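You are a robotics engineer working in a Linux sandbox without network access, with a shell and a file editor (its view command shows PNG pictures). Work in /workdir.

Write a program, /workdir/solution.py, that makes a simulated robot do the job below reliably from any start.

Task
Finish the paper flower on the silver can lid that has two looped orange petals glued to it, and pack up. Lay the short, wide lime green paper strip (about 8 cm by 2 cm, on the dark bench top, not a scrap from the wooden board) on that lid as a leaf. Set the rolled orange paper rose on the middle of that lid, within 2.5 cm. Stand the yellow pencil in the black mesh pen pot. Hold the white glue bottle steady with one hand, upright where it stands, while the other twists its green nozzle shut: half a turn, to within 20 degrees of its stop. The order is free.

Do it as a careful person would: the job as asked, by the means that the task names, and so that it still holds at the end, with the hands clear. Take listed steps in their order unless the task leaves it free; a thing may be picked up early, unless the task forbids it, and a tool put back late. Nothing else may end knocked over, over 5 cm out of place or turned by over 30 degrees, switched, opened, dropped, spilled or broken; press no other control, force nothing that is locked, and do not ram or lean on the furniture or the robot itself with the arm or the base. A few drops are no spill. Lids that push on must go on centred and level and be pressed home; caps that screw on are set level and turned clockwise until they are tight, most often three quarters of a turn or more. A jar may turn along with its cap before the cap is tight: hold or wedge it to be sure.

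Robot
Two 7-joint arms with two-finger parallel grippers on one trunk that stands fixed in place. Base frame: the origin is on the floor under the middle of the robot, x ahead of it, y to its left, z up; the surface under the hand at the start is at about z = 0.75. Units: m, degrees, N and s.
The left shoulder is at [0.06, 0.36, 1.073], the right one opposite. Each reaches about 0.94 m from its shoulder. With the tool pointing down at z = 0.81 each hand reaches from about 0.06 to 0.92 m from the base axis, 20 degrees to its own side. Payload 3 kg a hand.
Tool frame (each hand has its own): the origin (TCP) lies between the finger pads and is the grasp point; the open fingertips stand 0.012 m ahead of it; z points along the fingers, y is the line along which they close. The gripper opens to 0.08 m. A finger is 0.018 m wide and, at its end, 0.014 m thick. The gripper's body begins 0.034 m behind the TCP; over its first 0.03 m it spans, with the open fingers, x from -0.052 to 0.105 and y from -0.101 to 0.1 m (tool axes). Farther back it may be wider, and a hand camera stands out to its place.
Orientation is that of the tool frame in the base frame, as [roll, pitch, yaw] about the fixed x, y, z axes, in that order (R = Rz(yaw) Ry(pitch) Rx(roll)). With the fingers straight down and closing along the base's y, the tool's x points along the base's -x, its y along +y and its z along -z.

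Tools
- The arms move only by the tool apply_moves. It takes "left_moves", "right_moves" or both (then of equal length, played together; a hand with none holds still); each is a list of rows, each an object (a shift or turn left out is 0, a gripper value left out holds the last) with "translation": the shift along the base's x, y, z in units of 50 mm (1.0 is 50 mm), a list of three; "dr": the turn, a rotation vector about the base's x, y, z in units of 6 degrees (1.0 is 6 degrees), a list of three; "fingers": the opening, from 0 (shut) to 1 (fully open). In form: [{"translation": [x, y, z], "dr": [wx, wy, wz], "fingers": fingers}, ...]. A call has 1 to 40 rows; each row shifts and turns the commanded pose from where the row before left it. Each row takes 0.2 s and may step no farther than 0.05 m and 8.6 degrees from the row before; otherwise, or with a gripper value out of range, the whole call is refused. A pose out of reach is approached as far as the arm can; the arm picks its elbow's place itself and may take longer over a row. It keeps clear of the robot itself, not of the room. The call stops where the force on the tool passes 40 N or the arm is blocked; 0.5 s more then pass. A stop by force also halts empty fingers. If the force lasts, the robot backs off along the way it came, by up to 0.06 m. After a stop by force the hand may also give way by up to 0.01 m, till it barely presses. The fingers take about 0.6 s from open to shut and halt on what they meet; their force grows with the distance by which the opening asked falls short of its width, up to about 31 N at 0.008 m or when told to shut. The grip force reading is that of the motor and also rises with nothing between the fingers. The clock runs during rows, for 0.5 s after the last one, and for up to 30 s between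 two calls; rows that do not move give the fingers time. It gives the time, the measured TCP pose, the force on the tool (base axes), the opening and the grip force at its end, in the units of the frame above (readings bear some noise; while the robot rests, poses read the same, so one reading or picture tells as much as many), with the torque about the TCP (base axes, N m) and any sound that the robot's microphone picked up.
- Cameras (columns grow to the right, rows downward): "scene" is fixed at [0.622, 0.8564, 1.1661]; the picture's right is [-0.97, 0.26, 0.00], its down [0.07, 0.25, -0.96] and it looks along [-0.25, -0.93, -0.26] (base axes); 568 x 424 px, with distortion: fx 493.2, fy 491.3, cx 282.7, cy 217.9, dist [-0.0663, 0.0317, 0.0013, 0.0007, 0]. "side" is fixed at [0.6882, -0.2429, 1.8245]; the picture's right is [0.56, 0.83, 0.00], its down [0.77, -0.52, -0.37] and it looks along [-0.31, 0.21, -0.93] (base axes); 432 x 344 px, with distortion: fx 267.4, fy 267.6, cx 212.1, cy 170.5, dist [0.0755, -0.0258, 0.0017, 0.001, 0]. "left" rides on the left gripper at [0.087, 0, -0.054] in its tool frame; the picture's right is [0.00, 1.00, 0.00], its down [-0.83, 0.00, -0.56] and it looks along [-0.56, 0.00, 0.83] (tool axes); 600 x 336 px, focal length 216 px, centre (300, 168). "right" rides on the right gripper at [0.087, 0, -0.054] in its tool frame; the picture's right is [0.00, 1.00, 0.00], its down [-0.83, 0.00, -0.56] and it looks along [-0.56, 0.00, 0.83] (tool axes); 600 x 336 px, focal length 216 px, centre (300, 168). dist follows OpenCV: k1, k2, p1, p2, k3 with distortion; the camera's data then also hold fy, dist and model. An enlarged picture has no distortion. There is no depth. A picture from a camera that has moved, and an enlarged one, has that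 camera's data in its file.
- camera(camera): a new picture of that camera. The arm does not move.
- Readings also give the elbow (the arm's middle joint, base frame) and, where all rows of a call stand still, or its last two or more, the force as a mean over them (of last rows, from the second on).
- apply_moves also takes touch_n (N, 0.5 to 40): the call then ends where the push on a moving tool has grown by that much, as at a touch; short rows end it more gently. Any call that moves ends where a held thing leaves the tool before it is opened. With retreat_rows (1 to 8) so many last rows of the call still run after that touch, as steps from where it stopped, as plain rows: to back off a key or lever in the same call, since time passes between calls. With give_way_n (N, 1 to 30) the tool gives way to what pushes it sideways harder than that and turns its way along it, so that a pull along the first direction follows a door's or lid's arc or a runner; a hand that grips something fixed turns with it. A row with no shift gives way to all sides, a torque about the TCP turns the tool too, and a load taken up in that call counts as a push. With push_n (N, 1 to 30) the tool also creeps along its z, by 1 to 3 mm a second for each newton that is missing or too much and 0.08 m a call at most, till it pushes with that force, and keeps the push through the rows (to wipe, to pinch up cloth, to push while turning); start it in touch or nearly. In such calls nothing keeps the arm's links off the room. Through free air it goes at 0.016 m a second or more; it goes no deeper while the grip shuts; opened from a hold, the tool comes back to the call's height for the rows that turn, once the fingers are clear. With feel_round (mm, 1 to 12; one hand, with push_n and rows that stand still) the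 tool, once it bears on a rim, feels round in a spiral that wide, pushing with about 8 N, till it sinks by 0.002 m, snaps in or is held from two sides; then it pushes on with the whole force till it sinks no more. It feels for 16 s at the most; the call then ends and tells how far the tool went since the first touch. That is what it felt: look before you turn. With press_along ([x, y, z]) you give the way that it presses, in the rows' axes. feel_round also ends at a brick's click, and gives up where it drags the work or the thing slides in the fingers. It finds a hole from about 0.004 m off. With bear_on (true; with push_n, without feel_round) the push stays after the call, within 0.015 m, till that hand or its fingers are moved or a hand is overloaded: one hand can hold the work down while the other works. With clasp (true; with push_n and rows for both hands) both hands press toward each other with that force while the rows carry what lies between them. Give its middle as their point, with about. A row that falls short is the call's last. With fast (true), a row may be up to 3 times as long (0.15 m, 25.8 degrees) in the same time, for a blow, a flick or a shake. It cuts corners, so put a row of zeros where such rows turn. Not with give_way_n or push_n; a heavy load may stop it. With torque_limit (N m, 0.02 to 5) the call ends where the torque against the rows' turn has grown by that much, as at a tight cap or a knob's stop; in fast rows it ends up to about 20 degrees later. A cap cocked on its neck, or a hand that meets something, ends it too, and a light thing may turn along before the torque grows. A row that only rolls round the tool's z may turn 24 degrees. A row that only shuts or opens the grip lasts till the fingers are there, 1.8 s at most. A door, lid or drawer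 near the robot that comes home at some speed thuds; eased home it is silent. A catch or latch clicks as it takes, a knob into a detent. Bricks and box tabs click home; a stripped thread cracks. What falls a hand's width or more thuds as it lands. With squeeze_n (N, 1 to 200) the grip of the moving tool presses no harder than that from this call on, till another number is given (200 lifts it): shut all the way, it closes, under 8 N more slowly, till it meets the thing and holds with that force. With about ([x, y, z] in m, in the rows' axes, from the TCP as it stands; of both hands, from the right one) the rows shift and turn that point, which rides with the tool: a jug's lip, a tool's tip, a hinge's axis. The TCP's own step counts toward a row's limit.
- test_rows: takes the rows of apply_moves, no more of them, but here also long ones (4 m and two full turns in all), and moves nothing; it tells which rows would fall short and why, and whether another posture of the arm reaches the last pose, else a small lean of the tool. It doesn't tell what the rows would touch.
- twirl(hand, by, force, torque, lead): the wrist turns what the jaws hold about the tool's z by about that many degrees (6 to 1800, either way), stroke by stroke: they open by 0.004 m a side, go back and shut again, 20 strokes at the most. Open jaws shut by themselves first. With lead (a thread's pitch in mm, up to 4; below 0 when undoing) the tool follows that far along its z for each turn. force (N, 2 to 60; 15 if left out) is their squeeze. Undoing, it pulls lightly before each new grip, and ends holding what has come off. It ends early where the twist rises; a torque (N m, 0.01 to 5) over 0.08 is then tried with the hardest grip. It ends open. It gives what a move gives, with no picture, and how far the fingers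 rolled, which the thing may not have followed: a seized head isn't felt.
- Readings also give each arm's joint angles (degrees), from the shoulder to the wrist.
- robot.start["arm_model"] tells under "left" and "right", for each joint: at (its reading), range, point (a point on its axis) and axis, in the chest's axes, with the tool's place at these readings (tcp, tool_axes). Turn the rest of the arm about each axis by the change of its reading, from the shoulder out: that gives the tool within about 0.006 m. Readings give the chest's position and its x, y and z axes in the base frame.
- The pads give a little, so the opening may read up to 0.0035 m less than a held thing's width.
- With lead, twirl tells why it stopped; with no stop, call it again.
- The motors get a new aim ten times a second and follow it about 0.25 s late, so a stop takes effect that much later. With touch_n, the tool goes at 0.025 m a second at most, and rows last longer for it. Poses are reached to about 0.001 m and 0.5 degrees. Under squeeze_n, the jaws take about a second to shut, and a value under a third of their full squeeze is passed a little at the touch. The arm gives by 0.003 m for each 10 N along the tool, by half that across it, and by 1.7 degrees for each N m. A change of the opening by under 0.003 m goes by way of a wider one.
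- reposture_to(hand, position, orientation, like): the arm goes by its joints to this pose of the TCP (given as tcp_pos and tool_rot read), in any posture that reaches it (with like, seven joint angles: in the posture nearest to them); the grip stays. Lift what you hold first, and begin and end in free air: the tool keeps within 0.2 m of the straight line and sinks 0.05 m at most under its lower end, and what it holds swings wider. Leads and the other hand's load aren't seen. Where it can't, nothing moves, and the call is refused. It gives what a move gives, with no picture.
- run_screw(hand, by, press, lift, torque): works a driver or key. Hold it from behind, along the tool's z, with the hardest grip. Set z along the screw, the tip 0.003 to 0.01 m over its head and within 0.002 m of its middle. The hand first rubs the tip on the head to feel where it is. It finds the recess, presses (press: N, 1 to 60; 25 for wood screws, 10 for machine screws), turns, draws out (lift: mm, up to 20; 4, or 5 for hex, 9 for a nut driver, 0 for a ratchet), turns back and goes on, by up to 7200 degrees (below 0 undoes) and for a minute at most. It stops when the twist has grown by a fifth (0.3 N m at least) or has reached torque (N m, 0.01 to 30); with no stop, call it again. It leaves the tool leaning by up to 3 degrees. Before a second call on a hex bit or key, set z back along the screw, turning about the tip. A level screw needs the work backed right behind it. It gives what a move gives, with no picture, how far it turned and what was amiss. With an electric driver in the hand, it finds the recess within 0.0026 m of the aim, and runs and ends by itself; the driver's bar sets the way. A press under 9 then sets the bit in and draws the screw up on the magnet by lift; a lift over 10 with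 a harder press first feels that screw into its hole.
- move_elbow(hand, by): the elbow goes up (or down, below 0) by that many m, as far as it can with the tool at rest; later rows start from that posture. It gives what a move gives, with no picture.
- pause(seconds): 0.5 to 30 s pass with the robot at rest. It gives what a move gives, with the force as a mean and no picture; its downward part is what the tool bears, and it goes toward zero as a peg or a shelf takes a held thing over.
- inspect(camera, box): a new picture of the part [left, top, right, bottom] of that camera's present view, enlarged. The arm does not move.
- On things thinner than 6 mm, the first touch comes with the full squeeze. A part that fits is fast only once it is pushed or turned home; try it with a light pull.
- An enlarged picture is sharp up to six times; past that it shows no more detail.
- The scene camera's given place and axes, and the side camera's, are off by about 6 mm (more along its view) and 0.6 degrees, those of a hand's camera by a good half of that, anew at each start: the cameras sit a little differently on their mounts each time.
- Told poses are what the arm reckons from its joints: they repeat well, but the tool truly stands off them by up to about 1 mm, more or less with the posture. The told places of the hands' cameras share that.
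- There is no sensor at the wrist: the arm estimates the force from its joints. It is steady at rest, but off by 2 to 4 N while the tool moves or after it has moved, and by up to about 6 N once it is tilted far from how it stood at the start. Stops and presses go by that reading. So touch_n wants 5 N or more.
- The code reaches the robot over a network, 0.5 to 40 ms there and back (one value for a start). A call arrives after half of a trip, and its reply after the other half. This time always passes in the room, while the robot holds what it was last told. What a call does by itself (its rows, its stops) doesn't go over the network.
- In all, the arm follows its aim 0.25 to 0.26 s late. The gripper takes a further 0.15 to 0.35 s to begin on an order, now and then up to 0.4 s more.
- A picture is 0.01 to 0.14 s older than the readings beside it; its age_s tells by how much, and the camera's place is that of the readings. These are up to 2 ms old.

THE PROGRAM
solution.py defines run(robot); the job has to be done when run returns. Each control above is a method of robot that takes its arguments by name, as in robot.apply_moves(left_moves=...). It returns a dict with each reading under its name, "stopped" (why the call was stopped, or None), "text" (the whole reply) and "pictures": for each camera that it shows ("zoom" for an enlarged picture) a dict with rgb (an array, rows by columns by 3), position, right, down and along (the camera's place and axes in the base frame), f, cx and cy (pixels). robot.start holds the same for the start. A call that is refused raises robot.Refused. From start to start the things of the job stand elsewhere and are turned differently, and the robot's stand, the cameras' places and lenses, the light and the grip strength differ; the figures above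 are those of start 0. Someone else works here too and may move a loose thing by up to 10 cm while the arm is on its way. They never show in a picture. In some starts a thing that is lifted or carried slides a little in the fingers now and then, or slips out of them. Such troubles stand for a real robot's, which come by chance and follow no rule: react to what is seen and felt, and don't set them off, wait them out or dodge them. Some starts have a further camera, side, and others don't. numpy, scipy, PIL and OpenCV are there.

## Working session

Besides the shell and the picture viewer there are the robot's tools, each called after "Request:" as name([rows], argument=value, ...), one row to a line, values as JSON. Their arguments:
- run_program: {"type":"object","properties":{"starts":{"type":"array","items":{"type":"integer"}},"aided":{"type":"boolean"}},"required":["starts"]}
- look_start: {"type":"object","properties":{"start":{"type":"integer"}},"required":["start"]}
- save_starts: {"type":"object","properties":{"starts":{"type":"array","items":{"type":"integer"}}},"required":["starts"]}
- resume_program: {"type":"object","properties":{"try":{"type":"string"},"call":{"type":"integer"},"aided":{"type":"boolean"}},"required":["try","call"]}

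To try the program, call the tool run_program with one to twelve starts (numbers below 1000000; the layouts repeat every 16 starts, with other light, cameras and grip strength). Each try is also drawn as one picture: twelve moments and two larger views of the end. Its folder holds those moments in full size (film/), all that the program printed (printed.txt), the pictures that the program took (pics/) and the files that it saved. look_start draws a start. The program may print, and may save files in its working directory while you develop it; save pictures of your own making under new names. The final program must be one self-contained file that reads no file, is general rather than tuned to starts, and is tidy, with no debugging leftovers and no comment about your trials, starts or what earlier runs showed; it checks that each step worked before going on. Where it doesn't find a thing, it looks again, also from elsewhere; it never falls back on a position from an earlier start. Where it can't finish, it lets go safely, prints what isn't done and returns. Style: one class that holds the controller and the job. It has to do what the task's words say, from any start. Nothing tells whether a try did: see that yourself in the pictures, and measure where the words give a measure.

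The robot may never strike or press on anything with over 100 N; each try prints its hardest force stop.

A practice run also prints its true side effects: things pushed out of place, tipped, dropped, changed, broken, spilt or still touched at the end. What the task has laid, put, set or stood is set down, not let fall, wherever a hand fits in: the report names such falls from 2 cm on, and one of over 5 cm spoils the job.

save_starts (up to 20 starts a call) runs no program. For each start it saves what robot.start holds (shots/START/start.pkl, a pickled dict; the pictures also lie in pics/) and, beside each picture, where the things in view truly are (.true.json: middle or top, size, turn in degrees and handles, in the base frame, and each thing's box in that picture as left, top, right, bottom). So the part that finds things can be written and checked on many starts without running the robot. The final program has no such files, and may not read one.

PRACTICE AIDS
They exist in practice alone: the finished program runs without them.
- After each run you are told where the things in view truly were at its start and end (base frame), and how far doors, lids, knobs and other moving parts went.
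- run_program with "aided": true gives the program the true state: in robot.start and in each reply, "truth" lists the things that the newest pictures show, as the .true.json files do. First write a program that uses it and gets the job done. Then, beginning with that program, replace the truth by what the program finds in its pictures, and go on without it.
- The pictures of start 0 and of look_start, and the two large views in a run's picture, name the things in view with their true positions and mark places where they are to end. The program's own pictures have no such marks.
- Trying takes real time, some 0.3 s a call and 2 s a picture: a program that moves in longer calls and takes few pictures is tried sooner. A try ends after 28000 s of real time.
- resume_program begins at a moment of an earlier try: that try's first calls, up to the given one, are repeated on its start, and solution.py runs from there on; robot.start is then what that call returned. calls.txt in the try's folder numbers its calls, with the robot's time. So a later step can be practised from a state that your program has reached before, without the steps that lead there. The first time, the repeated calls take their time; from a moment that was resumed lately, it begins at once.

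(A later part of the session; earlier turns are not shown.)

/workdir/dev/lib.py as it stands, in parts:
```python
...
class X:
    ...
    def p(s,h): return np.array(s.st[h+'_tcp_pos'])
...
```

View /tmp/a.png

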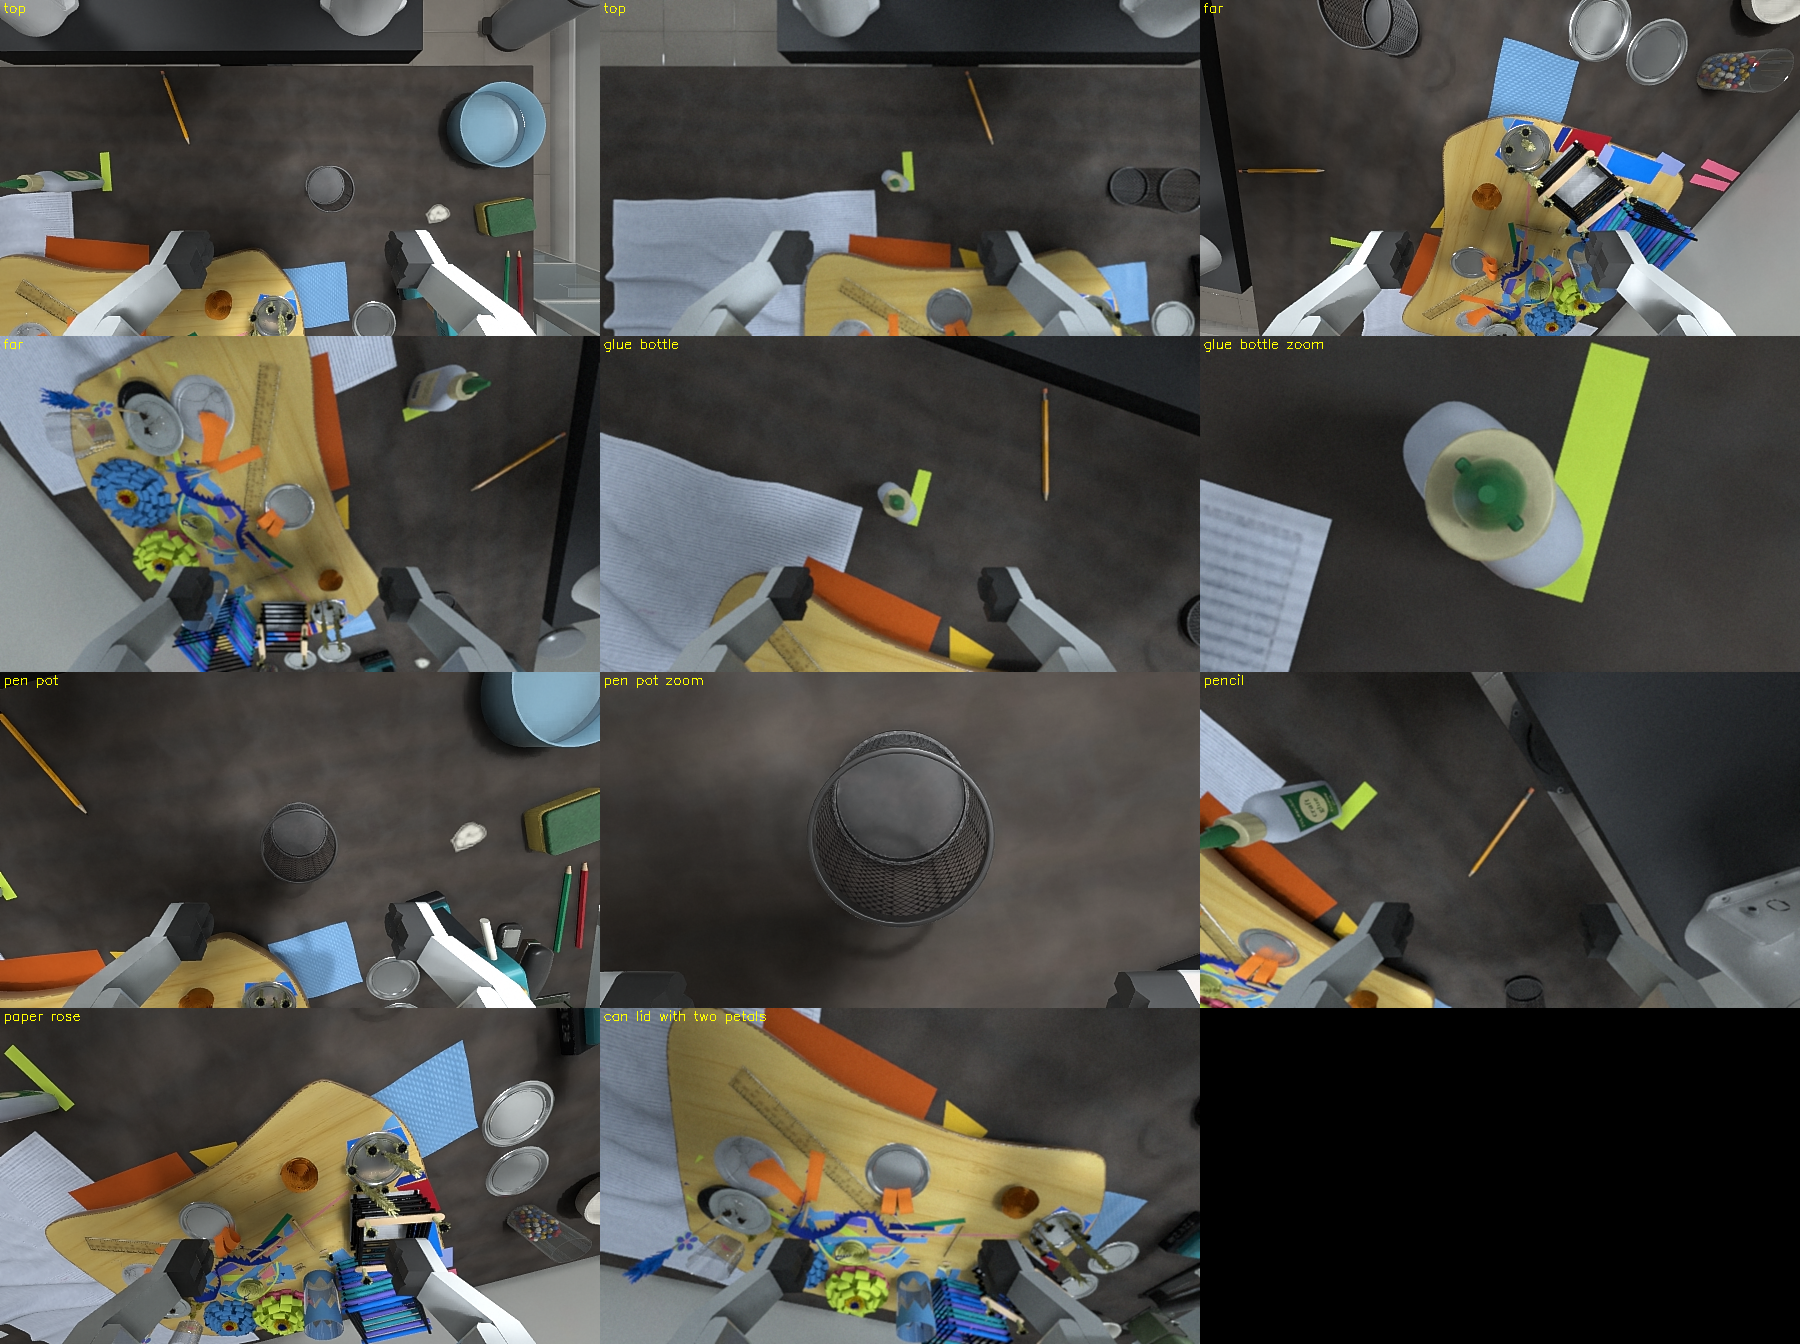

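```bash
mkdir -p /workdir/dev/src && cd /workdir && cat > dev/src/0_head.py <<'E'
"""Finish the paper flower, stand the pencil in its pot and twist the glue bottle shut.

Units are metres and degrees, in the base frame.
A station is a tool pose [x, y, z, yaw, lean]. At yaw 0 and lean 0 the fingers point down and close
along y, with the camera on the robot's side; a negative lean raises the camera.
A place is where a thing stands: [x, y, height of what it stands on, direction].
"""
from itertools import product

import cv2
import numpy as np
from scipy import ndimage
from scipy.spatial.transform import Rotation

HANDS = ("left", "right")
OTHER = {"left": "right", "right": "left"}
SIDE = {"left": 1.0, "right": -1.0}

BENCH, BOARD = 0.75, 0.79
WORK_AREA = np.array([[0.12, -0.66], [0.98, 0.66]])
TRAVEL = 1.08
ATTEMPTS = 6

# Sizes of the things; heights are taken from what they stand on.
STRIP_LENGTH, STRIP_WIDTH = 0.083, 0.019
LID_RADIUS, LID_HEIGHT = 0.0465, 0.002
ROSE_RADIUS, ROSE_HEIGHT = 0.027, 0.023
PENCIL_LENGTH, PENCIL_RADIUS = 0.17, 0.0033
POT_RADIUS, POT_HEIGHT = 0.04, 0.098
BOTTLE_WIDTH, BOTTLE_DEPTH, BOTTLE_HEIGHT = 0.054, 0.028, 0.15
SHOULDER_HEIGHT, COLLAR_HEIGHT, WING_HEIGHT = 0.087, 0.119, 0.129

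# The hand, in the tool frame.
FINGERTIP = 0.0125
OPEN = 0.08
CAMERA = np.array([0.0866, 0.0, -0.0542])
# Edges of an open finger that show against its pad and the background: two ends, number of samples.
FINGER_EDGES = (
    ([0.009, 0.049, 0.0048], [0.009, 0.0491, -0.0052], 6),
    ([0.0075, 0.0466, -0.0078], [-0.007, 0.0479, -0.0064], 6),
    ([0.009, 0.0426, 0.0086], [0.009, 0.0484, 0.0085], 4),
    ([-0.009, 0.0492, -0.0054], [-0.009, 0.0444, -0.006], 4),
    ([0.009, 0.0533, 0.0088], [0.009, 0.0507, 0.0089], 2),
)
EASY_POSTURE = np.array([0.0, -10.0, 0.0, 115.0, 0.0, 80.0, -45.0])

# Stations of the left hand; the right hand's are their mirror images.
PARK = [0.3, 0.56, 1.2, 30.0, 0.0]
SURVEY = [[0.46, 0.22, 1.13, 0.0, -34.0], [0.66, 0.2, 1.08, -70.0, -10.0]]
SECOND_SURVEY = [[0.42, 0.05, 1.1, -35.0, -25.0], [0.58, 0.0, 1.1, -15.0, -5.0], [0.42, 0.38, 1.1, 0.0, -25.0]]


class PaperFlowerJob:
    """Eyes, arms and the job. A step that goes wrong raises RuntimeError and is begun anew."""

    def __init__(self, robot):
        self.robot = robot
        self.readings = dict(robot.start)
        self.random = np.random.default_rng(0)
        self.camera_shift = {hand: np.zeros(3) for hand in HANDS}
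        self.colour_gain = {}
        self.places = {}
        self.board = None
        self.scraps = None
        self.free_space = None
        self.parked = set()
        self.tried = []
        self.load = None
        self.nozzle_turn = 0.0
        self.wings = None
E
cat > dev/src/3_eyes.py <<'E'

    # ------------------------------------------------------------------ pictures

    def shot(self, hand, picture=None):
        """A picture of a hand's camera, with the hand's pose and opening."""
        if picture is None:
            picture = self.robot.camera(camera=hand)["pictures"][hand]
        return {
            "hand": hand, "rgb": picture["rgb"], "f": picture["f"],
            "centre": np.array([picture["cx"], picture["cy"]]) - 0.5,
            "position": np.array(picture["position"]),
            "axes": np.array([picture["right"], picture["down"], picture["along"]]),
            "tcp": self.position(hand), "tool": self.rotation(hand), "gap": self.gap(hand),
        }

    def calibrate(self, hand, shots):
        """Find how the camera sits on its mount from the open fingers, and its colours from the bench."""
        axes = shots[0]["axes"] @ shots[0]["tool"]
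        lens = dict(shots[0], position=CAMERA, axes=axes)
        points, normals = [], []
        for (first, last, count), side in product(FINGER_EDGES, (1, -1)):
            edge = np.linspace(first, last, count) * [1, side, 1]
            pixels = self.project(lens, edge)
            along = (pixels[-1] - pixels[0]) / np.linalg.norm(pixels[-1] - pixels[0])
            points += list(edge)
            normals += [side * np.array([along[1], -along[0]])] * count
        points, normals = np.array(points), np.array(normals)
        shift = np.zeros(3)
        for step, count, blur in ((0.001, 11, 1.5), (0.0003, 4, 0.8), (0.0001, 3, 0.6)):
            shifts = shift + step * np.array(list(product(range(-count, count + 1), repeat=3)))
            pixels = self.project(lens, points - shifts[:, None])
            score = 0
            for shot in shots:
                grey = cv2.GaussianBlur(np.log(shot["rgb"].mean(2, dtype=np.float32) + 10), (0, 0), blur)
                contrast = self.sample(grey, pixels + blur * normals) - self.sample(grey, pixels - blur * normals)
                score = score + np.clip(contrast, -0.1, 0.6).mean(1)
            shift = shifts[np.argmax(score)]
        self.camera_shift[hand] = shift

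        pixels = np.concatenate([shot["rgb"][:220].reshape(-1, 3) for shot in shots]).astype(np.float32)
        high, low = pixels.max(1), pixels.min(1)
        bench = np.median(pixels[(low > 0.7 * high) & (high > 20) & (high < 115)], axis=0)
        self.colour_gain[hand] = (np.array([1.03, 1.0, 0.98]) / bench).astype(np.float32)

    def view(self, shot):
        """The shot with its camera's true place and a mask for each colour; the bench has brightness 1."""
        hand = shot["hand"]
        view = dict(shot, position=shot["position"] + shot["tool"] @ self.camera_shift[hand])
        rgb = cv2.GaussianBlur(shot["rgb"] * self.colour_gain[hand], (0, 0), 0.6)
        hue, tint, light = cv2.split(cv2.cvtColor(rgb, cv2.COLOR_RGB2HSV))
        valid = np.ones(hue.shape, np.uint8)
        for side in (1, -1):
            finger = np.array([[x, side * (shot["gap"] / 2 + y), z] for x in (-0.011, 0.011)
                               for y, z in ((-0.001, 0.013), (0.016, 0.013), (-0.001, -0.04), (0.03, -0.03))])
            outline = self.project(view, shot["tcp"] + finger @ shot["tool"].T)
            cv2.fillConvexPoly(valid, cv2.convexHull(outline.astype(np.int32)), 0)
        masks = {
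            "valid": valid,
            "dark": (tint < 0.38) & (light < 2.0),
            "pale": (tint < 0.3) & (light > 1.25),
            "grey": tint < 0.3,
            "lime": (hue > 60) & (hue < 90) & (tint > 0.38) & (light > 1.3),
            "green": (hue > 90) & (hue < 175) & (tint > 0.35),
            "orange": (hue > 12) & (hue < 37) & (tint > 0.64),
            "yellow": (hue > 20) & (hue < 54) & (tint > 0.25) & (light > 1.25),
            "wood": (hue > 37) & (hue < 55) & (tint > 0.36) & (tint < 0.7) & (light > 1.0),
            "beige": (hue > 30) & (hue < 85) & (tint > 0.1) & (tint < 0.42) & (light > 1.2),
        }
        view.update({name: (mask * valid).astype(np.float32) for name, mask in masks.items()})
        view["light"] = np.log(light + 0.2)
        return view

    def look(self, hand):
        return self.view(self.shot(hand))

    def zoom(self, view, point, half_width):
        """An enlarged view of the surroundings of a point."""
        height, width = view["rgb"].shape[:2]
        depth = (point - view["position"]) @ view["axes"][2]
        half = np.array([width / height, 1]) * half_width * view["f"] / depth
        middle = self.project(view, point)
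        box = np.clip(np.r_[middle - half, middle + half], 0, [width, height] * 2)
        reply = self.robot.inspect(camera=view["hand"], box=[int(edge) for edge in box])
        return self.view(self.shot(view["hand"], reply["pictures"]["zoom"]))

    @staticmethod
    def project(view, points):
        local = (points - view["position"]) @ view["axes"].T
        return local[..., :2] / np.maximum(local[..., 2:], 1e-3) * view["f"] + view["centre"]

    @staticmethod
    def sample(image, pixels):
        return cv2.remap(image, pixels.astype(np.float32), None, cv2.INTER_LINEAR)

    @staticmethod
    def grid(low, high, step):
        """The x and y of the cells of a level map."""
        return np.stack(np.meshgrid(*[np.arange(a, b, step) for a, b in zip(low, high)], indexing="ij"), -1)

    @staticmethod
    def cell(grid):
        return grid[1, 0, 0] - grid[0, 0, 0]

    def level_map(self, view, layer, grid, z):
        """A layer of a view as it would look from above if it all lay at the height z."""
        return self.sample(view[layer], self.project(view, np.dstack([grid, np.full(grid.shape[:2], z)])))

    def ring(self, grid, inner, outer):
        """A ring-shaped averaging kernel, and the bearing of each of its cells in radians."""
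        step = self.cell(grid)
        x, y = np.mgrid[(slice(-int(outer / step) - 1, int(outer / step) + 2),) * 2] * step
        radius = np.hypot(x, y)
        kernel = np.clip((outer - radius) / step + 0.5, 0, 1) * np.clip((radius - inner) / step + 1, 0, 1)
        return (kernel / kernel.sum()).astype(np.float32), np.arctan2(y, x).astype(np.float32)

    def share(self, views, colour, grid, z, inner, outer):
        """For each cell, the share of a colour in the level ring around it."""
        kernel, _ = self.ring(grid, inner, outer)
        hits, seen = (cv2.filter2D(sum(self.level_map(view, layer, grid, z) for view in views), -1, kernel)
                      for layer in (colour, "valid"))
        return hits / np.maximum(seen, 0.7)

    def roundness(self, views, grid, z, radius):
        """For each cell, how well the edges at that radius run round it, be they light or dark."""
        kernel, bearing = self.ring(grid, radius - 0.002, radius + 0.002)
        score, seen = 0, 0
        for view in views:
            valid = cv2.erode(self.level_map(view, "valid", grid, z), np.ones((5, 5)))
            dx, dy = np.gradient(cv2.GaussianBlur(self.level_map(view, "light", grid, z), (0, 0), 0.7))
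            weight = valid / (dx ** 2 + dy ** 2 + 0.03 ** 2)
            score = score + cv2.filter2D((dx ** 2 - dy ** 2) * weight, -1, kernel * np.cos(2 * bearing))
            score = score + cv2.filter2D(2 * dx * dy * weight, -1, kernel * np.sin(2 * bearing))
            seen = seen + cv2.filter2D(valid, -1, kernel)
        return score / np.maximum(seen, 0.8)

    def around(self, views, colour, centre, z, radii):
        """The share of a colour at each whole degree of bearing round a centre."""
        spokes = centre[:2] + self.heading(np.arange(360))[:, None, :2] * np.array(radii)[:, None]
        hits, seen = (sum(self.level_map(view, layer, spokes, z) for view in views).mean(1)
                      for layer in (colour, "valid"))
        return hits / np.maximum(seen, 0.5)

    @staticmethod
    def main_bearing(profile, fold):
        """The bearing in which a profile peaks; with fold 2, the axis of two opposite peaks."""
        return np.degrees(np.angle(profile @ np.exp(1j * fold * np.radians(np.arange(360))))) / fold

    @staticmethod
    def peak(score, grid):
        best = np.unravel_index(np.argmax(score), score.shape)
        return score[best], grid[best]

    @staticmethod
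    def disc(radius):
        return cv2.getStructuringElement(cv2.MORPH_ELLIPSE, (2 * round(radius) + 1,) * 2)

    def bars(self, mask, grid, least_area):
        """Each blob of a mask, with the middle, direction, length and width of the box around it."""
        step = self.cell(grid)
        count, labels, stats, _ = cv2.connectedComponentsWithStats(mask.astype(np.uint8))
        for label in range(1, count):
            if stats[label, cv2.CC_STAT_AREA] * step ** 2 > least_area:
                blob = labels == label
                middle, (length, width), angle = cv2.minAreaRect(grid[blob].astype(np.float32))
                if width > length:
                    length, width, angle = width, length, angle + 90
                yield blob, np.array(middle), angle, length + step, width + step

    @staticmethod
    def lookup(area_map, points):
        """The values of a map of the whole work area at some points."""
        index = (points[..., :2] - WORK_AREA[0]) / (WORK_AREA[1] - WORK_AREA[0]) * area_map.shape
        index = np.clip(np.round(index).astype(int), 0, np.array(area_map.shape) - 1)
        return area_map[index[..., 0], index[..., 1]]

    # ------------------------------------------------------------------ finding things
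    # Each finder returns a score, 1 for a perfect match, and a place.

    def find_strip(self, views, grid):
        """A lime bar of the strip's size on the dark bench or, once it has been carried, on the board."""
        step, best = self.cell(grid), (0.0, None)
        for view, level in product(views, (BENCH, BOARD) if self.strip_lifted else (BENCH,)):
            lime = self.level_map(view, "lime", grid, level + 0.001) > 0.5
            if level == BOARD:
                lime &= ~self.lookup(self.scraps, grid)
            lime = cv2.morphologyEx(lime.astype(np.uint8), cv2.MORPH_CLOSE, self.disc(0.003 / step))
            dark = self.level_map(view, "dark", grid, level)
            for blob, middle, angle, length, width in self.bars(lime, grid, 0.0005):
                border = cv2.dilate(blob.astype(np.uint8), self.disc(0.012 / step)) > blob
                on_board = self.lookup(self.board, middle)
                if on_board != (level == BOARD) or not (on_board or dark[border].mean() > 0.4):
                    continue
                score = 1 - abs(length - STRIP_LENGTH) / 0.1 - abs(width - STRIP_WIDTH) / 0.04
                if score > best[0]:
                    best = score, np.array([*middle, level, angle])
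        return best

    def find_pencil(self, views, grid):
        """A thin yellow bar, measured from end to end against the bench."""
        step, best, z = self.cell(grid), (0.0, None), BENCH + PENCIL_RADIUS
        for view in views:
            yellow = (self.level_map(view, "yellow", grid, z) > 0.4).astype(np.uint8)
            wide = cv2.morphologyEx(yellow, cv2.MORPH_OPEN, self.disc(0.009 / step))
            thin = yellow * (1 - cv2.dilate(wide, self.disc(0.005 / step)))
            thin = cv2.morphologyEx(thin, cv2.MORPH_CLOSE, self.disc(0.004 / step))
            for blob, middle, _, length, width in self.bars(thin, grid, 0.0003):
                if length < 0.09 or width > 0.02:
                    continue
                dx, dy, x, y = cv2.fitLine(grid[blob].astype(np.float32), cv2.DIST_L2, 0, 0.01, 0.01)[:, 0]
                along, across = np.array([dx, dy]), np.array([-dy, dx])
                middle = middle + across * (([x, y] - middle) @ across)
                run = np.arange(-0.11, 0.11, 0.001)
                lines = middle + run[:, None, None] * along + np.array([-0.012, 0, 0.012])[:, None] * across
                light = self.level_map(view, "light", lines, z)
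                ridge = (light[:, 1] - light[:, ::2].max(1) > 0.25) | (np.abs(run) < length / 2)
                pieces, _ = ndimage.label(ndimage.binary_closing(ridge, iterations=3))
                ends = run[pieces == pieces[len(run) // 2]][[0, -1]]
                flanks = self.level_map(view, "dark", lines, z)[np.abs(run) < length / 2, ::2].mean()
                score = 0.6 + 0.4 * flanks - abs(ends[1] - ends[0] - PENCIL_LENGTH) / 0.12
                if score > best[0]:
                    best = score, np.array([*(middle + ends.mean() * along), BENCH, np.degrees(np.arctan2(dy, dx))])
        return best

    def find_pot(self, views, grid):
        """Two dark circles of the pot's size, one above the other."""
        rim = self.roundness(views, grid, BENCH + POT_HEIGHT - 0.001, POT_RADIUS - 0.001)
        foot = self.roundness(views, grid, BENCH + 0.003, POT_RADIUS - 0.002)
        dark = self.share(views, "dark", grid, BENCH + POT_HEIGHT / 2, 0, POT_RADIUS)
        score, middle = self.peak((rim + np.minimum(foot, rim)) * np.minimum(dark / 0.7, 1), grid)
        return score, np.array([*middle, BENCH, 0.0])

    def find_bottle(self, views, grid):
        """A green nozzle on a beige collar on a white oval body."""
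        nozzle = self.share(views, "green", grid, BENCH + WING_HEIGHT, 0, 0.006)
        collar = self.share(views, "beige", grid, BENCH + COLLAR_HEIGHT - 0.004, 0.009, 0.014)
        body = self.share(views, "pale", grid, BENCH + SHOULDER_HEIGHT, 0.014, 0.026)
        score, middle = self.peak(nozzle * np.minimum(0.2 + collar / 0.5, 1) * np.minimum(body / 0.3, 1), grid)
        oval = self.around(views, "pale", middle, BENCH + SHOULDER_HEIGHT, np.linspace(0.019, 0.026, 8))
        return score, np.array([*middle, BENCH, self.main_bearing(oval, 2)])

    def find_lid(self, views, grid):
        """A silver disc on the wood with orange at its edge; its direction is that of the petals."""
        z = BOARD + LID_HEIGHT
        edge = self.share(views, "grey", grid, z, LID_RADIUS - 0.008, LID_RADIUS)
        beyond = self.share(views, "grey", grid, z, LID_RADIUS + 0.001, LID_RADIUS + 0.008)
        wood = self.share(views, "wood", grid, z, LID_RADIUS + 0.001, LID_RADIUS + 0.008)
        petals = self.share(views, "orange", grid, z + 0.015, 0.032, 0.055)
        score = (edge - beyond + wood) / 1.5 * np.minimum(petals / 0.08, 1)
        if not self.lid_in_use:
            score *= self.share(views, "grey", grid, z, 0, 0.02)
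        score, middle = self.peak(score, grid)
        petals = self.around(views, "orange", middle, z + 0.015, np.linspace(0.038, 0.055, 8))
        return score, np.array([*middle, BOARD, self.main_bearing(petals, 1)])

    def find_rose(self, views, grid):
        """An orange disc of the rose's size that is not the pair of petals."""
        best = 0.0, None
        for level in (BOARD, BENCH):
            z = level + 0.7 * ROSE_HEIGHT
            score = (self.share(views, "orange", grid, z, 0, ROSE_RADIUS - 0.002)
                     - self.share(views, "orange", grid, z, ROSE_RADIUS + 0.001, ROSE_RADIUS + 0.008))
            score *= self.lookup(self.board, grid) == (level == BOARD)
            if "lid" in self.places:
                lid = self.places["lid"]
                score *= np.linalg.norm(grid - (lid + 0.045 * self.heading(lid[3]))[:2], axis=-1) > 0.024
            score, middle = self.peak(score, grid)
            if score > best[0]:
                best = score, np.array([*middle, level, 0.0])
        return best

    def map_board(self, views):
        """Note where the wooden board is and which lime scraps lie on it."""
        grid = self.grid(*WORK_AREA, 0.004)
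        wood = self.share(views, "wood", grid, BOARD, 0, 0.006) > 0.55
        wood = cv2.morphologyEx(wood.astype(np.uint8), cv2.MORPH_OPEN, self.disc(2))
        self.board = ndimage.binary_fill_holes(cv2.morphologyEx(wood, cv2.MORPH_CLOSE, self.disc(18)))
        self.scraps = self.share(views, "lime", grid, BOARD, 0, 0.008) > 0.1
E
cat > dev/src/1_geo.py <<'E'
        self.strip_lifted = False
        self.lid_in_use = False

    @staticmethod
    def heading(angle):
        """The level unit vector of a bearing, padded to the length of a place."""
        angle = np.radians(angle)
        return np.stack([np.cos(angle), np.sin(angle), 0 * angle, 0 * angle], -1)

    def position(self, hand):
        return np.array(self.readings[hand + "_tcp_pos"])

    def rotation(self, hand):
        return Rotation.from_euler("xyz", self.readings[hand + "_tool_rot"], degrees=True).as_matrix()

    def gap(self, hand):
        return self.readings[hand + "_finger_gap"]
E
cat dev/src/0_head.py dev/src/1_geo.py dev/src/3_eyes.py > dev/vis.py
cat > dev/tv.py <<'E'
import sys,pickle,glob,time,types
sys.path.insert(0,'dev'); from vis import *
np.set_printoptions(precision=1,suppress=True,linewidth=200)
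N=dict(lid='can lid with two petals',rose='paper rose',strip='paper strip',pencil='pencil',pot='pen pot',bottle='glue bottle')
def load(f):
    d=pickle.load(open(f,'rb')); J=PaperFlowerJob(types.SimpleNamespace(start=d['start'])); S=[]
    for v in d['views']:
        s=J.shot(v['hand'],v); s.update(tcp=v['tcp'],tool=v['R'],gap=v['gap'],tag=v['tag']); S.append(s)
    for h in HANDS: J.calibrate(h,[J.shot(h,d['start']['pictures'][h])]+[s for s in S[:4] if s['hand']==h])
    V=[J.view(s) for s in S]; J.map_board(V[:4]); return J,V,d['views'][-1]['truth']
def err(p,t):
    if p is None: return 'none'
    return f"{(p[:2]-t['centre'][:2])*1000} a{(p[3]-t.get('yaw',0)+90)%180-90:.0f}"
if __name__=='__main__':
  for f in sorted(glob.glob('runs/009*/data.pkl')):
    t0=time.time(); J,V,T=load(f); print(f,{h:J.camera_shift[h]*1000 for h in HANDS},round(time.time()-t0,1))
    G=J.grid(*WORK_AREA,0.002)
    for n in N:
        t0=time.time(); F=getattr(J,'find_'+n); s,p=F(V[:4],G); dt=time.time()-t0; t=T[N[n]]; c=np.array(t['centre'][:2])
        if n=='lid': J.places[n]=p
        # best false match
        pk=J.peak; J.peak=lambda sc,g: pk(sc*(np.linalg.norm(g-c,axis=-1)>0.04),g); s2,p2=F(V[:4],G); J.peak=pk
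        o=f'  {n:7s}{s:.2f} {err(p,t)} ({dt:.1f}s) false {s2:.2f} {(p2[:2]-c)*1000}'
        for v in V[4:]:
            if v['tag'].startswith(N[n]): s,p=F([v],J.grid(c-.15,c+.15,0.001)); o+=f' | close {s:.2f} {err(p,t)}'
        print(o)
E
python dev/tv.py
```

```text
runs/009_start17/data.pkl {'left': array([-3.9, -1.6, -2.4]), 'right': array([ 0.2, -3.3,  1.1])} 0.5
  lid    0.78 [-4. -1.] a-69 (0.6s) false 0.49 [  34. -199.] | close 0.92 [-3.  0.] a-73
  rose   0.81 [-2. -2.] a-75 (0.5s) false 0.50 [ -52. -188.] | close 0.98 [-1.  1.] a-75
  strip  0.86 [-4.   0.2] a-3 (0.1s) false 0.86 [-4.   0.2]
  pencil 0.98 [-0.1  0.6] a0 (0.1s) false 0.98 [-0.1  0.6] | close 1.00 [3.1 1.3] a-1
  pot    1.08 [-1. -1.] a14 (0.6s) false 0.48 [437. 159.] | close 1.06 [-1.  1.] a14 | close 1.22 [0. 1.] a14
  bottle 0.94 [-1.  1.] a-9 (0.4s) false 0.15 [ 379. -141.] | close 0.86 [1. 2.] a0 | close 0.79 [0. 1.] a-23
runs/009_start19/data.pkl {'left': array([-0.9, -1.3, -0.4]), 'right': array([ 3.2, -0.8, -1.1])} 0.5
  lid    0.84 [-1.  1.] a-69 (0.6s) false 0.50 [  35. -197.] | close 0.91 [-1.  1.] a-72
  rose   0.85 [0. 0.] a-83 (0.5s) false 0.52 [ 114. -352.] | close 0.96 [-1.  1.] a-83
  strip  0.87 [-1.  1.] a0 (0.1s) false 0.87 [-1.  1.]
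  pencil 1.00 [-1.   5.8] a-1 (0.1s) false 1.00 [-1.   5.8] | close 0.99 [-1.3  4.8] a-1
  pot    1.32 [-1.  3.] a28 (0.6s) false 0.54 [555. 281.] | close 1.03 [-1.  0.] a28 | close 1.18 [-1. -1.] a28
  bottle 0.96 [0. 2.] a-21 (0.3s) false 0.13 [494.   6.] | close 0.96 [-1.  1.] a-1 | close 0.97 [-1.  1.] a40
runs/009_start20/data.pkl {'left': array([-4.9,  0.5,  2.8]), 'right': array([-1. ,  2.2, -0.5])} 0.4
  lid    0.83 [-4. -1.] a-70 (0.7s) false 0.47 [  36. -201.] | close 0.91 [-3.  0.] a-73
  rose   0.86 [ 1. -1.] a52 (0.5s) false 0.55 [  83. -345.] | close 0.98 [ 2. -1.] a52
  strip  0.79 [ 1.  -2.5] a3 (0.1s) false 0.79 [ 1.  -2.5]
  pencil 1.00 [-2.5 -3.2] a0 (0.1s) false 1.00 [-2.5 -3.2] | close 0.99 [-2.7  0. ] a-0
  pot    1.32 [1. 0.] a68 (0.7s) false 0.58 [231.  74.] | close 1.10 [ 1. -1.] a68 | close 1.19 [1. 0.] a68
  bottle 0.83 [0. 0.] a2 (0.3s) false 0.12 [282. 152.] | close 0.78 [-1.  1.] a-2 | close 0.79 [-1.  1.] a-1
runs/009_start24/data.pkl {'left': array([ 7.6, -5. , -3. ]), 'right': array([ 0.3, -0.7, -2.1])} 0.4
  lid    0.76 [-1. -3.] a-68 (0.6s) false 0.47 [  43. -203.] | close 0.91 [-1.  0.] a-73
  rose   0.82 [ 3. -1.] a-75 (0.5s) false 0.56 [  77. -319.] | close 0.97 [ 4. -2.] a-75
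  strip  0.83 [5. 1.] a0 (0.1s) false 0.83 [5. 1.]
  pencil 0.99 [2.1 1.5] a-0 (0.1s) false 0.99 [2.1 1.5] | close 1.00 [ 1.3 -0. ] a0
  pot    1.26 [2. 0.] a-82 (0.6s) false 0.52 [380.  92.] | close 0.93 [0. 1.] a-82 | close 1.17 [1. 0.] a-82
  bottle 0.95 [2. 0.] a18 (0.3s) false 0.17 [150. -92.] | close 0.80 [0. 1.] a-0 | close 0.73 [1. 1.] a0
runs/009_start30/data.pkl {'left': array([ 5.9,  1.5, -2.9]), 'right': array([ 2.2, -1.4,  1.1])} 0.4
  lid    0.85 [1. 3.] a-66 (0.5s) false 0.43 [  37. -197.] | close 0.89 [3. 2.] a-72
  rose   0.78 [1. 1.] a35 (0.5s) false 0.45 [  97. -293.] | close 0.97 [ 2. -1.] a35
  strip  0.78 [1. 2.] a0 (0.1s) false 0.78 [1. 2.]
  pencil 1.00 [-1.2  3.3] a0 (0.1s) false 1.00 [-1.2  3.3] | close 1.00 [2.3 2. ] a-0
  pot    1.17 [-1.  2.] a-64 (0.7s) false 0.71 [629. 238.] | close 0.95 [0. 1.] a-64 | close 1.20 [0. 0.] a-64
  bottle 0.94 [0. 3.] a-12 (0.3s) false 0.74 [-100.  501.] | close 0.88 [0. 1.] a2 | close 0.84 [0. 1.] a1
runs/009_start31/data.pkl {'left': array([-4. , -2.2,  4.2]), 'right': array([ 1.9,  4.3, -3.4])} 0.4
  lid    0.83 [-1.  1.] a-70 (0.6s) false 0.49 [  37. -199.] | close 0.96 [-1.  0.] a-72
  rose   0.81 [-1. -1.] a-14 (0.5s) false 0.48 [  69. -349.] | close 0.97 [0. 1.] a-14
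  strip  0.78 [ 3.2 -1.1] a-2 (0.1s) false 0.78 [ 3.2 -1.1]
  pencil 1.00 [0.9 0.6] a-0 (0.1s) false 1.00 [0.9 0.6] | close 0.97 [-0.1  1.4] a0
  pot    1.05 [0. 1.] a-90 (0.6s) false 0.65 [422. 425.] | close 1.17 [0. 1.] a-90 | close 0.78 [0. 1.] a-90
  bottle 0.91 [-2.  1.] a-15 (0.3s) false 0.16 [278. -91.] | close 0.91 [0. 1.] a1 | close 0.82 [0. 2.] a46
```

```bash
cd /workdir && cat > dev/tv2.py <<'E'
import sys; sys.path.insert(0,'dev'); from tv import *
rows=[]
for f in sorted(glob.glob('runs/009*/data.pkl')):
    J,V,T=load(f); v=[v for v in V if v['tag']=='glue bottle zoom'][0]
    m=np.dstack([v['beige'],v['green']+v['beige']*.8,v['pale']*.9]).clip(0,1)*255
    rows.append(np.vstack([v['rgb'][:,130:470],m[:,130:470].astype(np.uint8)]))
    if '30' in f[-14:]:
        u,w=J.project(V[0],np.array([0.516,0.54,0.879])).astype(int); print(u,w)
        ex=cv2.resize(V[0]['rgb'][max(0,w-50):w+50,u-80:u+80],(1020,638),interpolation=cv2.INTER_CUBIC)
top=np.hstack(rows); top=cv2.resize(top,None,fx=.75,fy=.75); ex=cv2.resize(ex,(640,400)); bot=np.zeros((400,top.shape[1],3),np.uint8); bot[:,:640]=ex
cv2.imwrite('/tmp/a.png',np.vstack([top,bot])[...,::-1])
E
python dev/tv2.py
```

```text
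494 229
```

View /tmp/a.png

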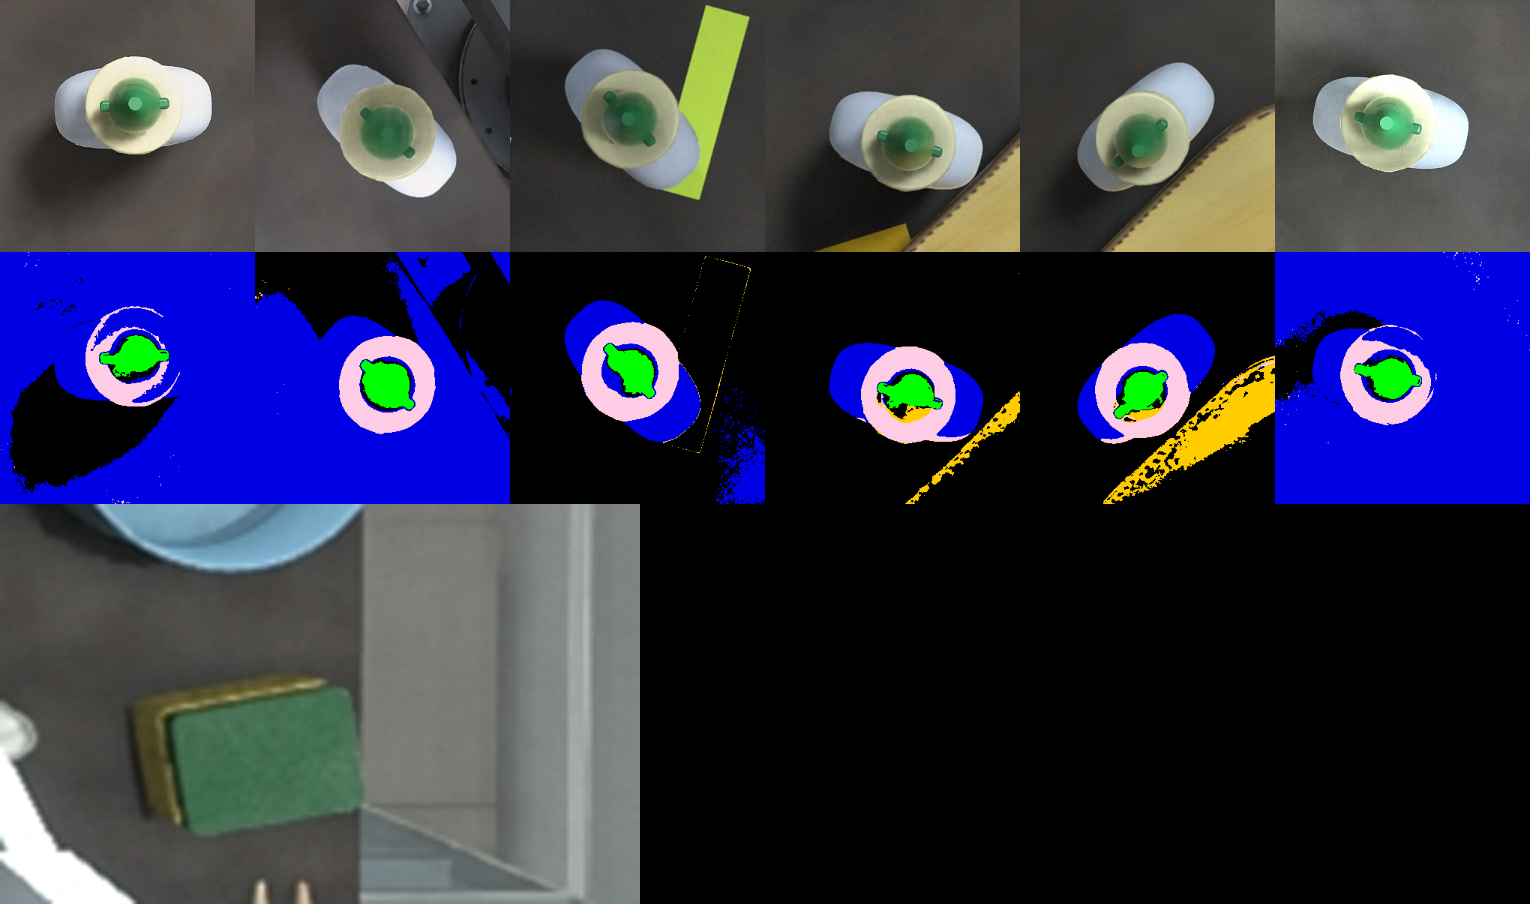

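```bash
cd /workdir && cat > dev/tv3.py <<'E'
import sys; sys.path.insert(0,'dev'); from tv import *
np.set_printoptions(precision=2)
for f in sorted(glob.glob('runs/009*/data.pkl')):
    J,V,T=load(f); L=np.array(T['can lid with two petals']['centre'])
    for h in HANDS:
        o=''
        for v in V:
            if v['hand']!=h: continue
            def at(P):
                u,w=J.project(v,np.array(P)).round().astype(int)
                return f"{np.median(np.exp(v['light'][w-2:w+3,u-2:u+3])-.2):.1f}" if 3<u<596 and 3<w<332 and v['valid'][w,u] else '-'
            l=np.exp(v['light'])-.2
            o+=f" | {v['tag'][:4]}{'Z'*('zoom' in v['tag'])} b{np.median(l[(v['grey']>0)&(l<2.5)]):.1f} w{at(L+[-.035,.06,0])} m{v['rgb'].mean():.0f}"
        print(f[14:16],h[0],o)
E
python dev/tv3.py
```

```text
17 l  | top b1.1 w- m82 | far b1.0 w2.1 m91 | glue b1.3 w- m88 | glueZ b1.4 w- m90 | pen  b1.3 w- m77 | pen Z b1.7 w- m94 | penc b1.2 w3.2 m82 | pape b1.0 w1.7 m96
17 r  | top b1.1 w- m83 | far b0.9 w2.3 m83 | can  b1.4 w3.7 m101
19 l  | top b1.1 w- m77 | far b1.0 w2.2 m83 | pen  b1.2 w- m77 | pen Z b1.7 w- m93 | pape b1.0 w1.8 m87
19 r  | top b1.0 w2.4 m79 | far b1.1 w2.7 m95 | glue b1.1 w- m67 | glueZ b1.6 w- m79 | penc b1.0 w4.3 m72 | can  b1.3 w4.5 m104
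20 l  | top b1.1 w- m86 | far b1.0 w2.3 m92 | pen  b1.1 w- m74 | pen Z b1.4 w- m69 | pape b1.0 w1.9 m95
20 r  | top b1.1 w2.5 m82 | far b1.0 w2.6 m93 | glue b1.0 w- m75 | glueZ b1.0 w- m74 | penc b1.0 w- m68 | can  b1.3 w4.2 m98
24 l  | top b1.1 w- m84 | far b1.1 w2.3 m98 | glue b0.9 w2.8 m87 | glueZ b1.0 w- m84 | pen  b1.2 w- m81 | pen Z b1.4 w- m74 | penc b1.0 w- m74 | pape b1.1 w2.5 m107
24 r  | top b1.1 w- m77 | far b1.0 w2.4 m85 | can  b1.4 w3.8 m97
30 l  | top b1.2 w- m90 | far b1.0 w3.0 m80 | glue b0.9 w2.3 m75 | glueZ b0.9 w- m84 | pen  b1.3 w- m79 | pen Z b1.5 w- m77
30 r  | top b1.1 w3.6 m89 | far b1.0 w3.2 m89 | penc b1.0 w4.0 m73 | pape b1.2 w3.5 m88 | can  b1.3 w4.0 m113
31 l  | top b1.1 w- m87 | far b1.1 w2.4 m96 | pape b1.0 w2.0 m104
31 r  | top b1.1 w- m91 | far b1.0 w2.7 m100 | glue b1.0 w2.3 m78 | glueZ b1.7 w- m98 | pen  b1.0 w- m84 | pen Z b1.7 w- m99 | penc b1.1 w- m77 | can  b1.3 w4.2 m106
```

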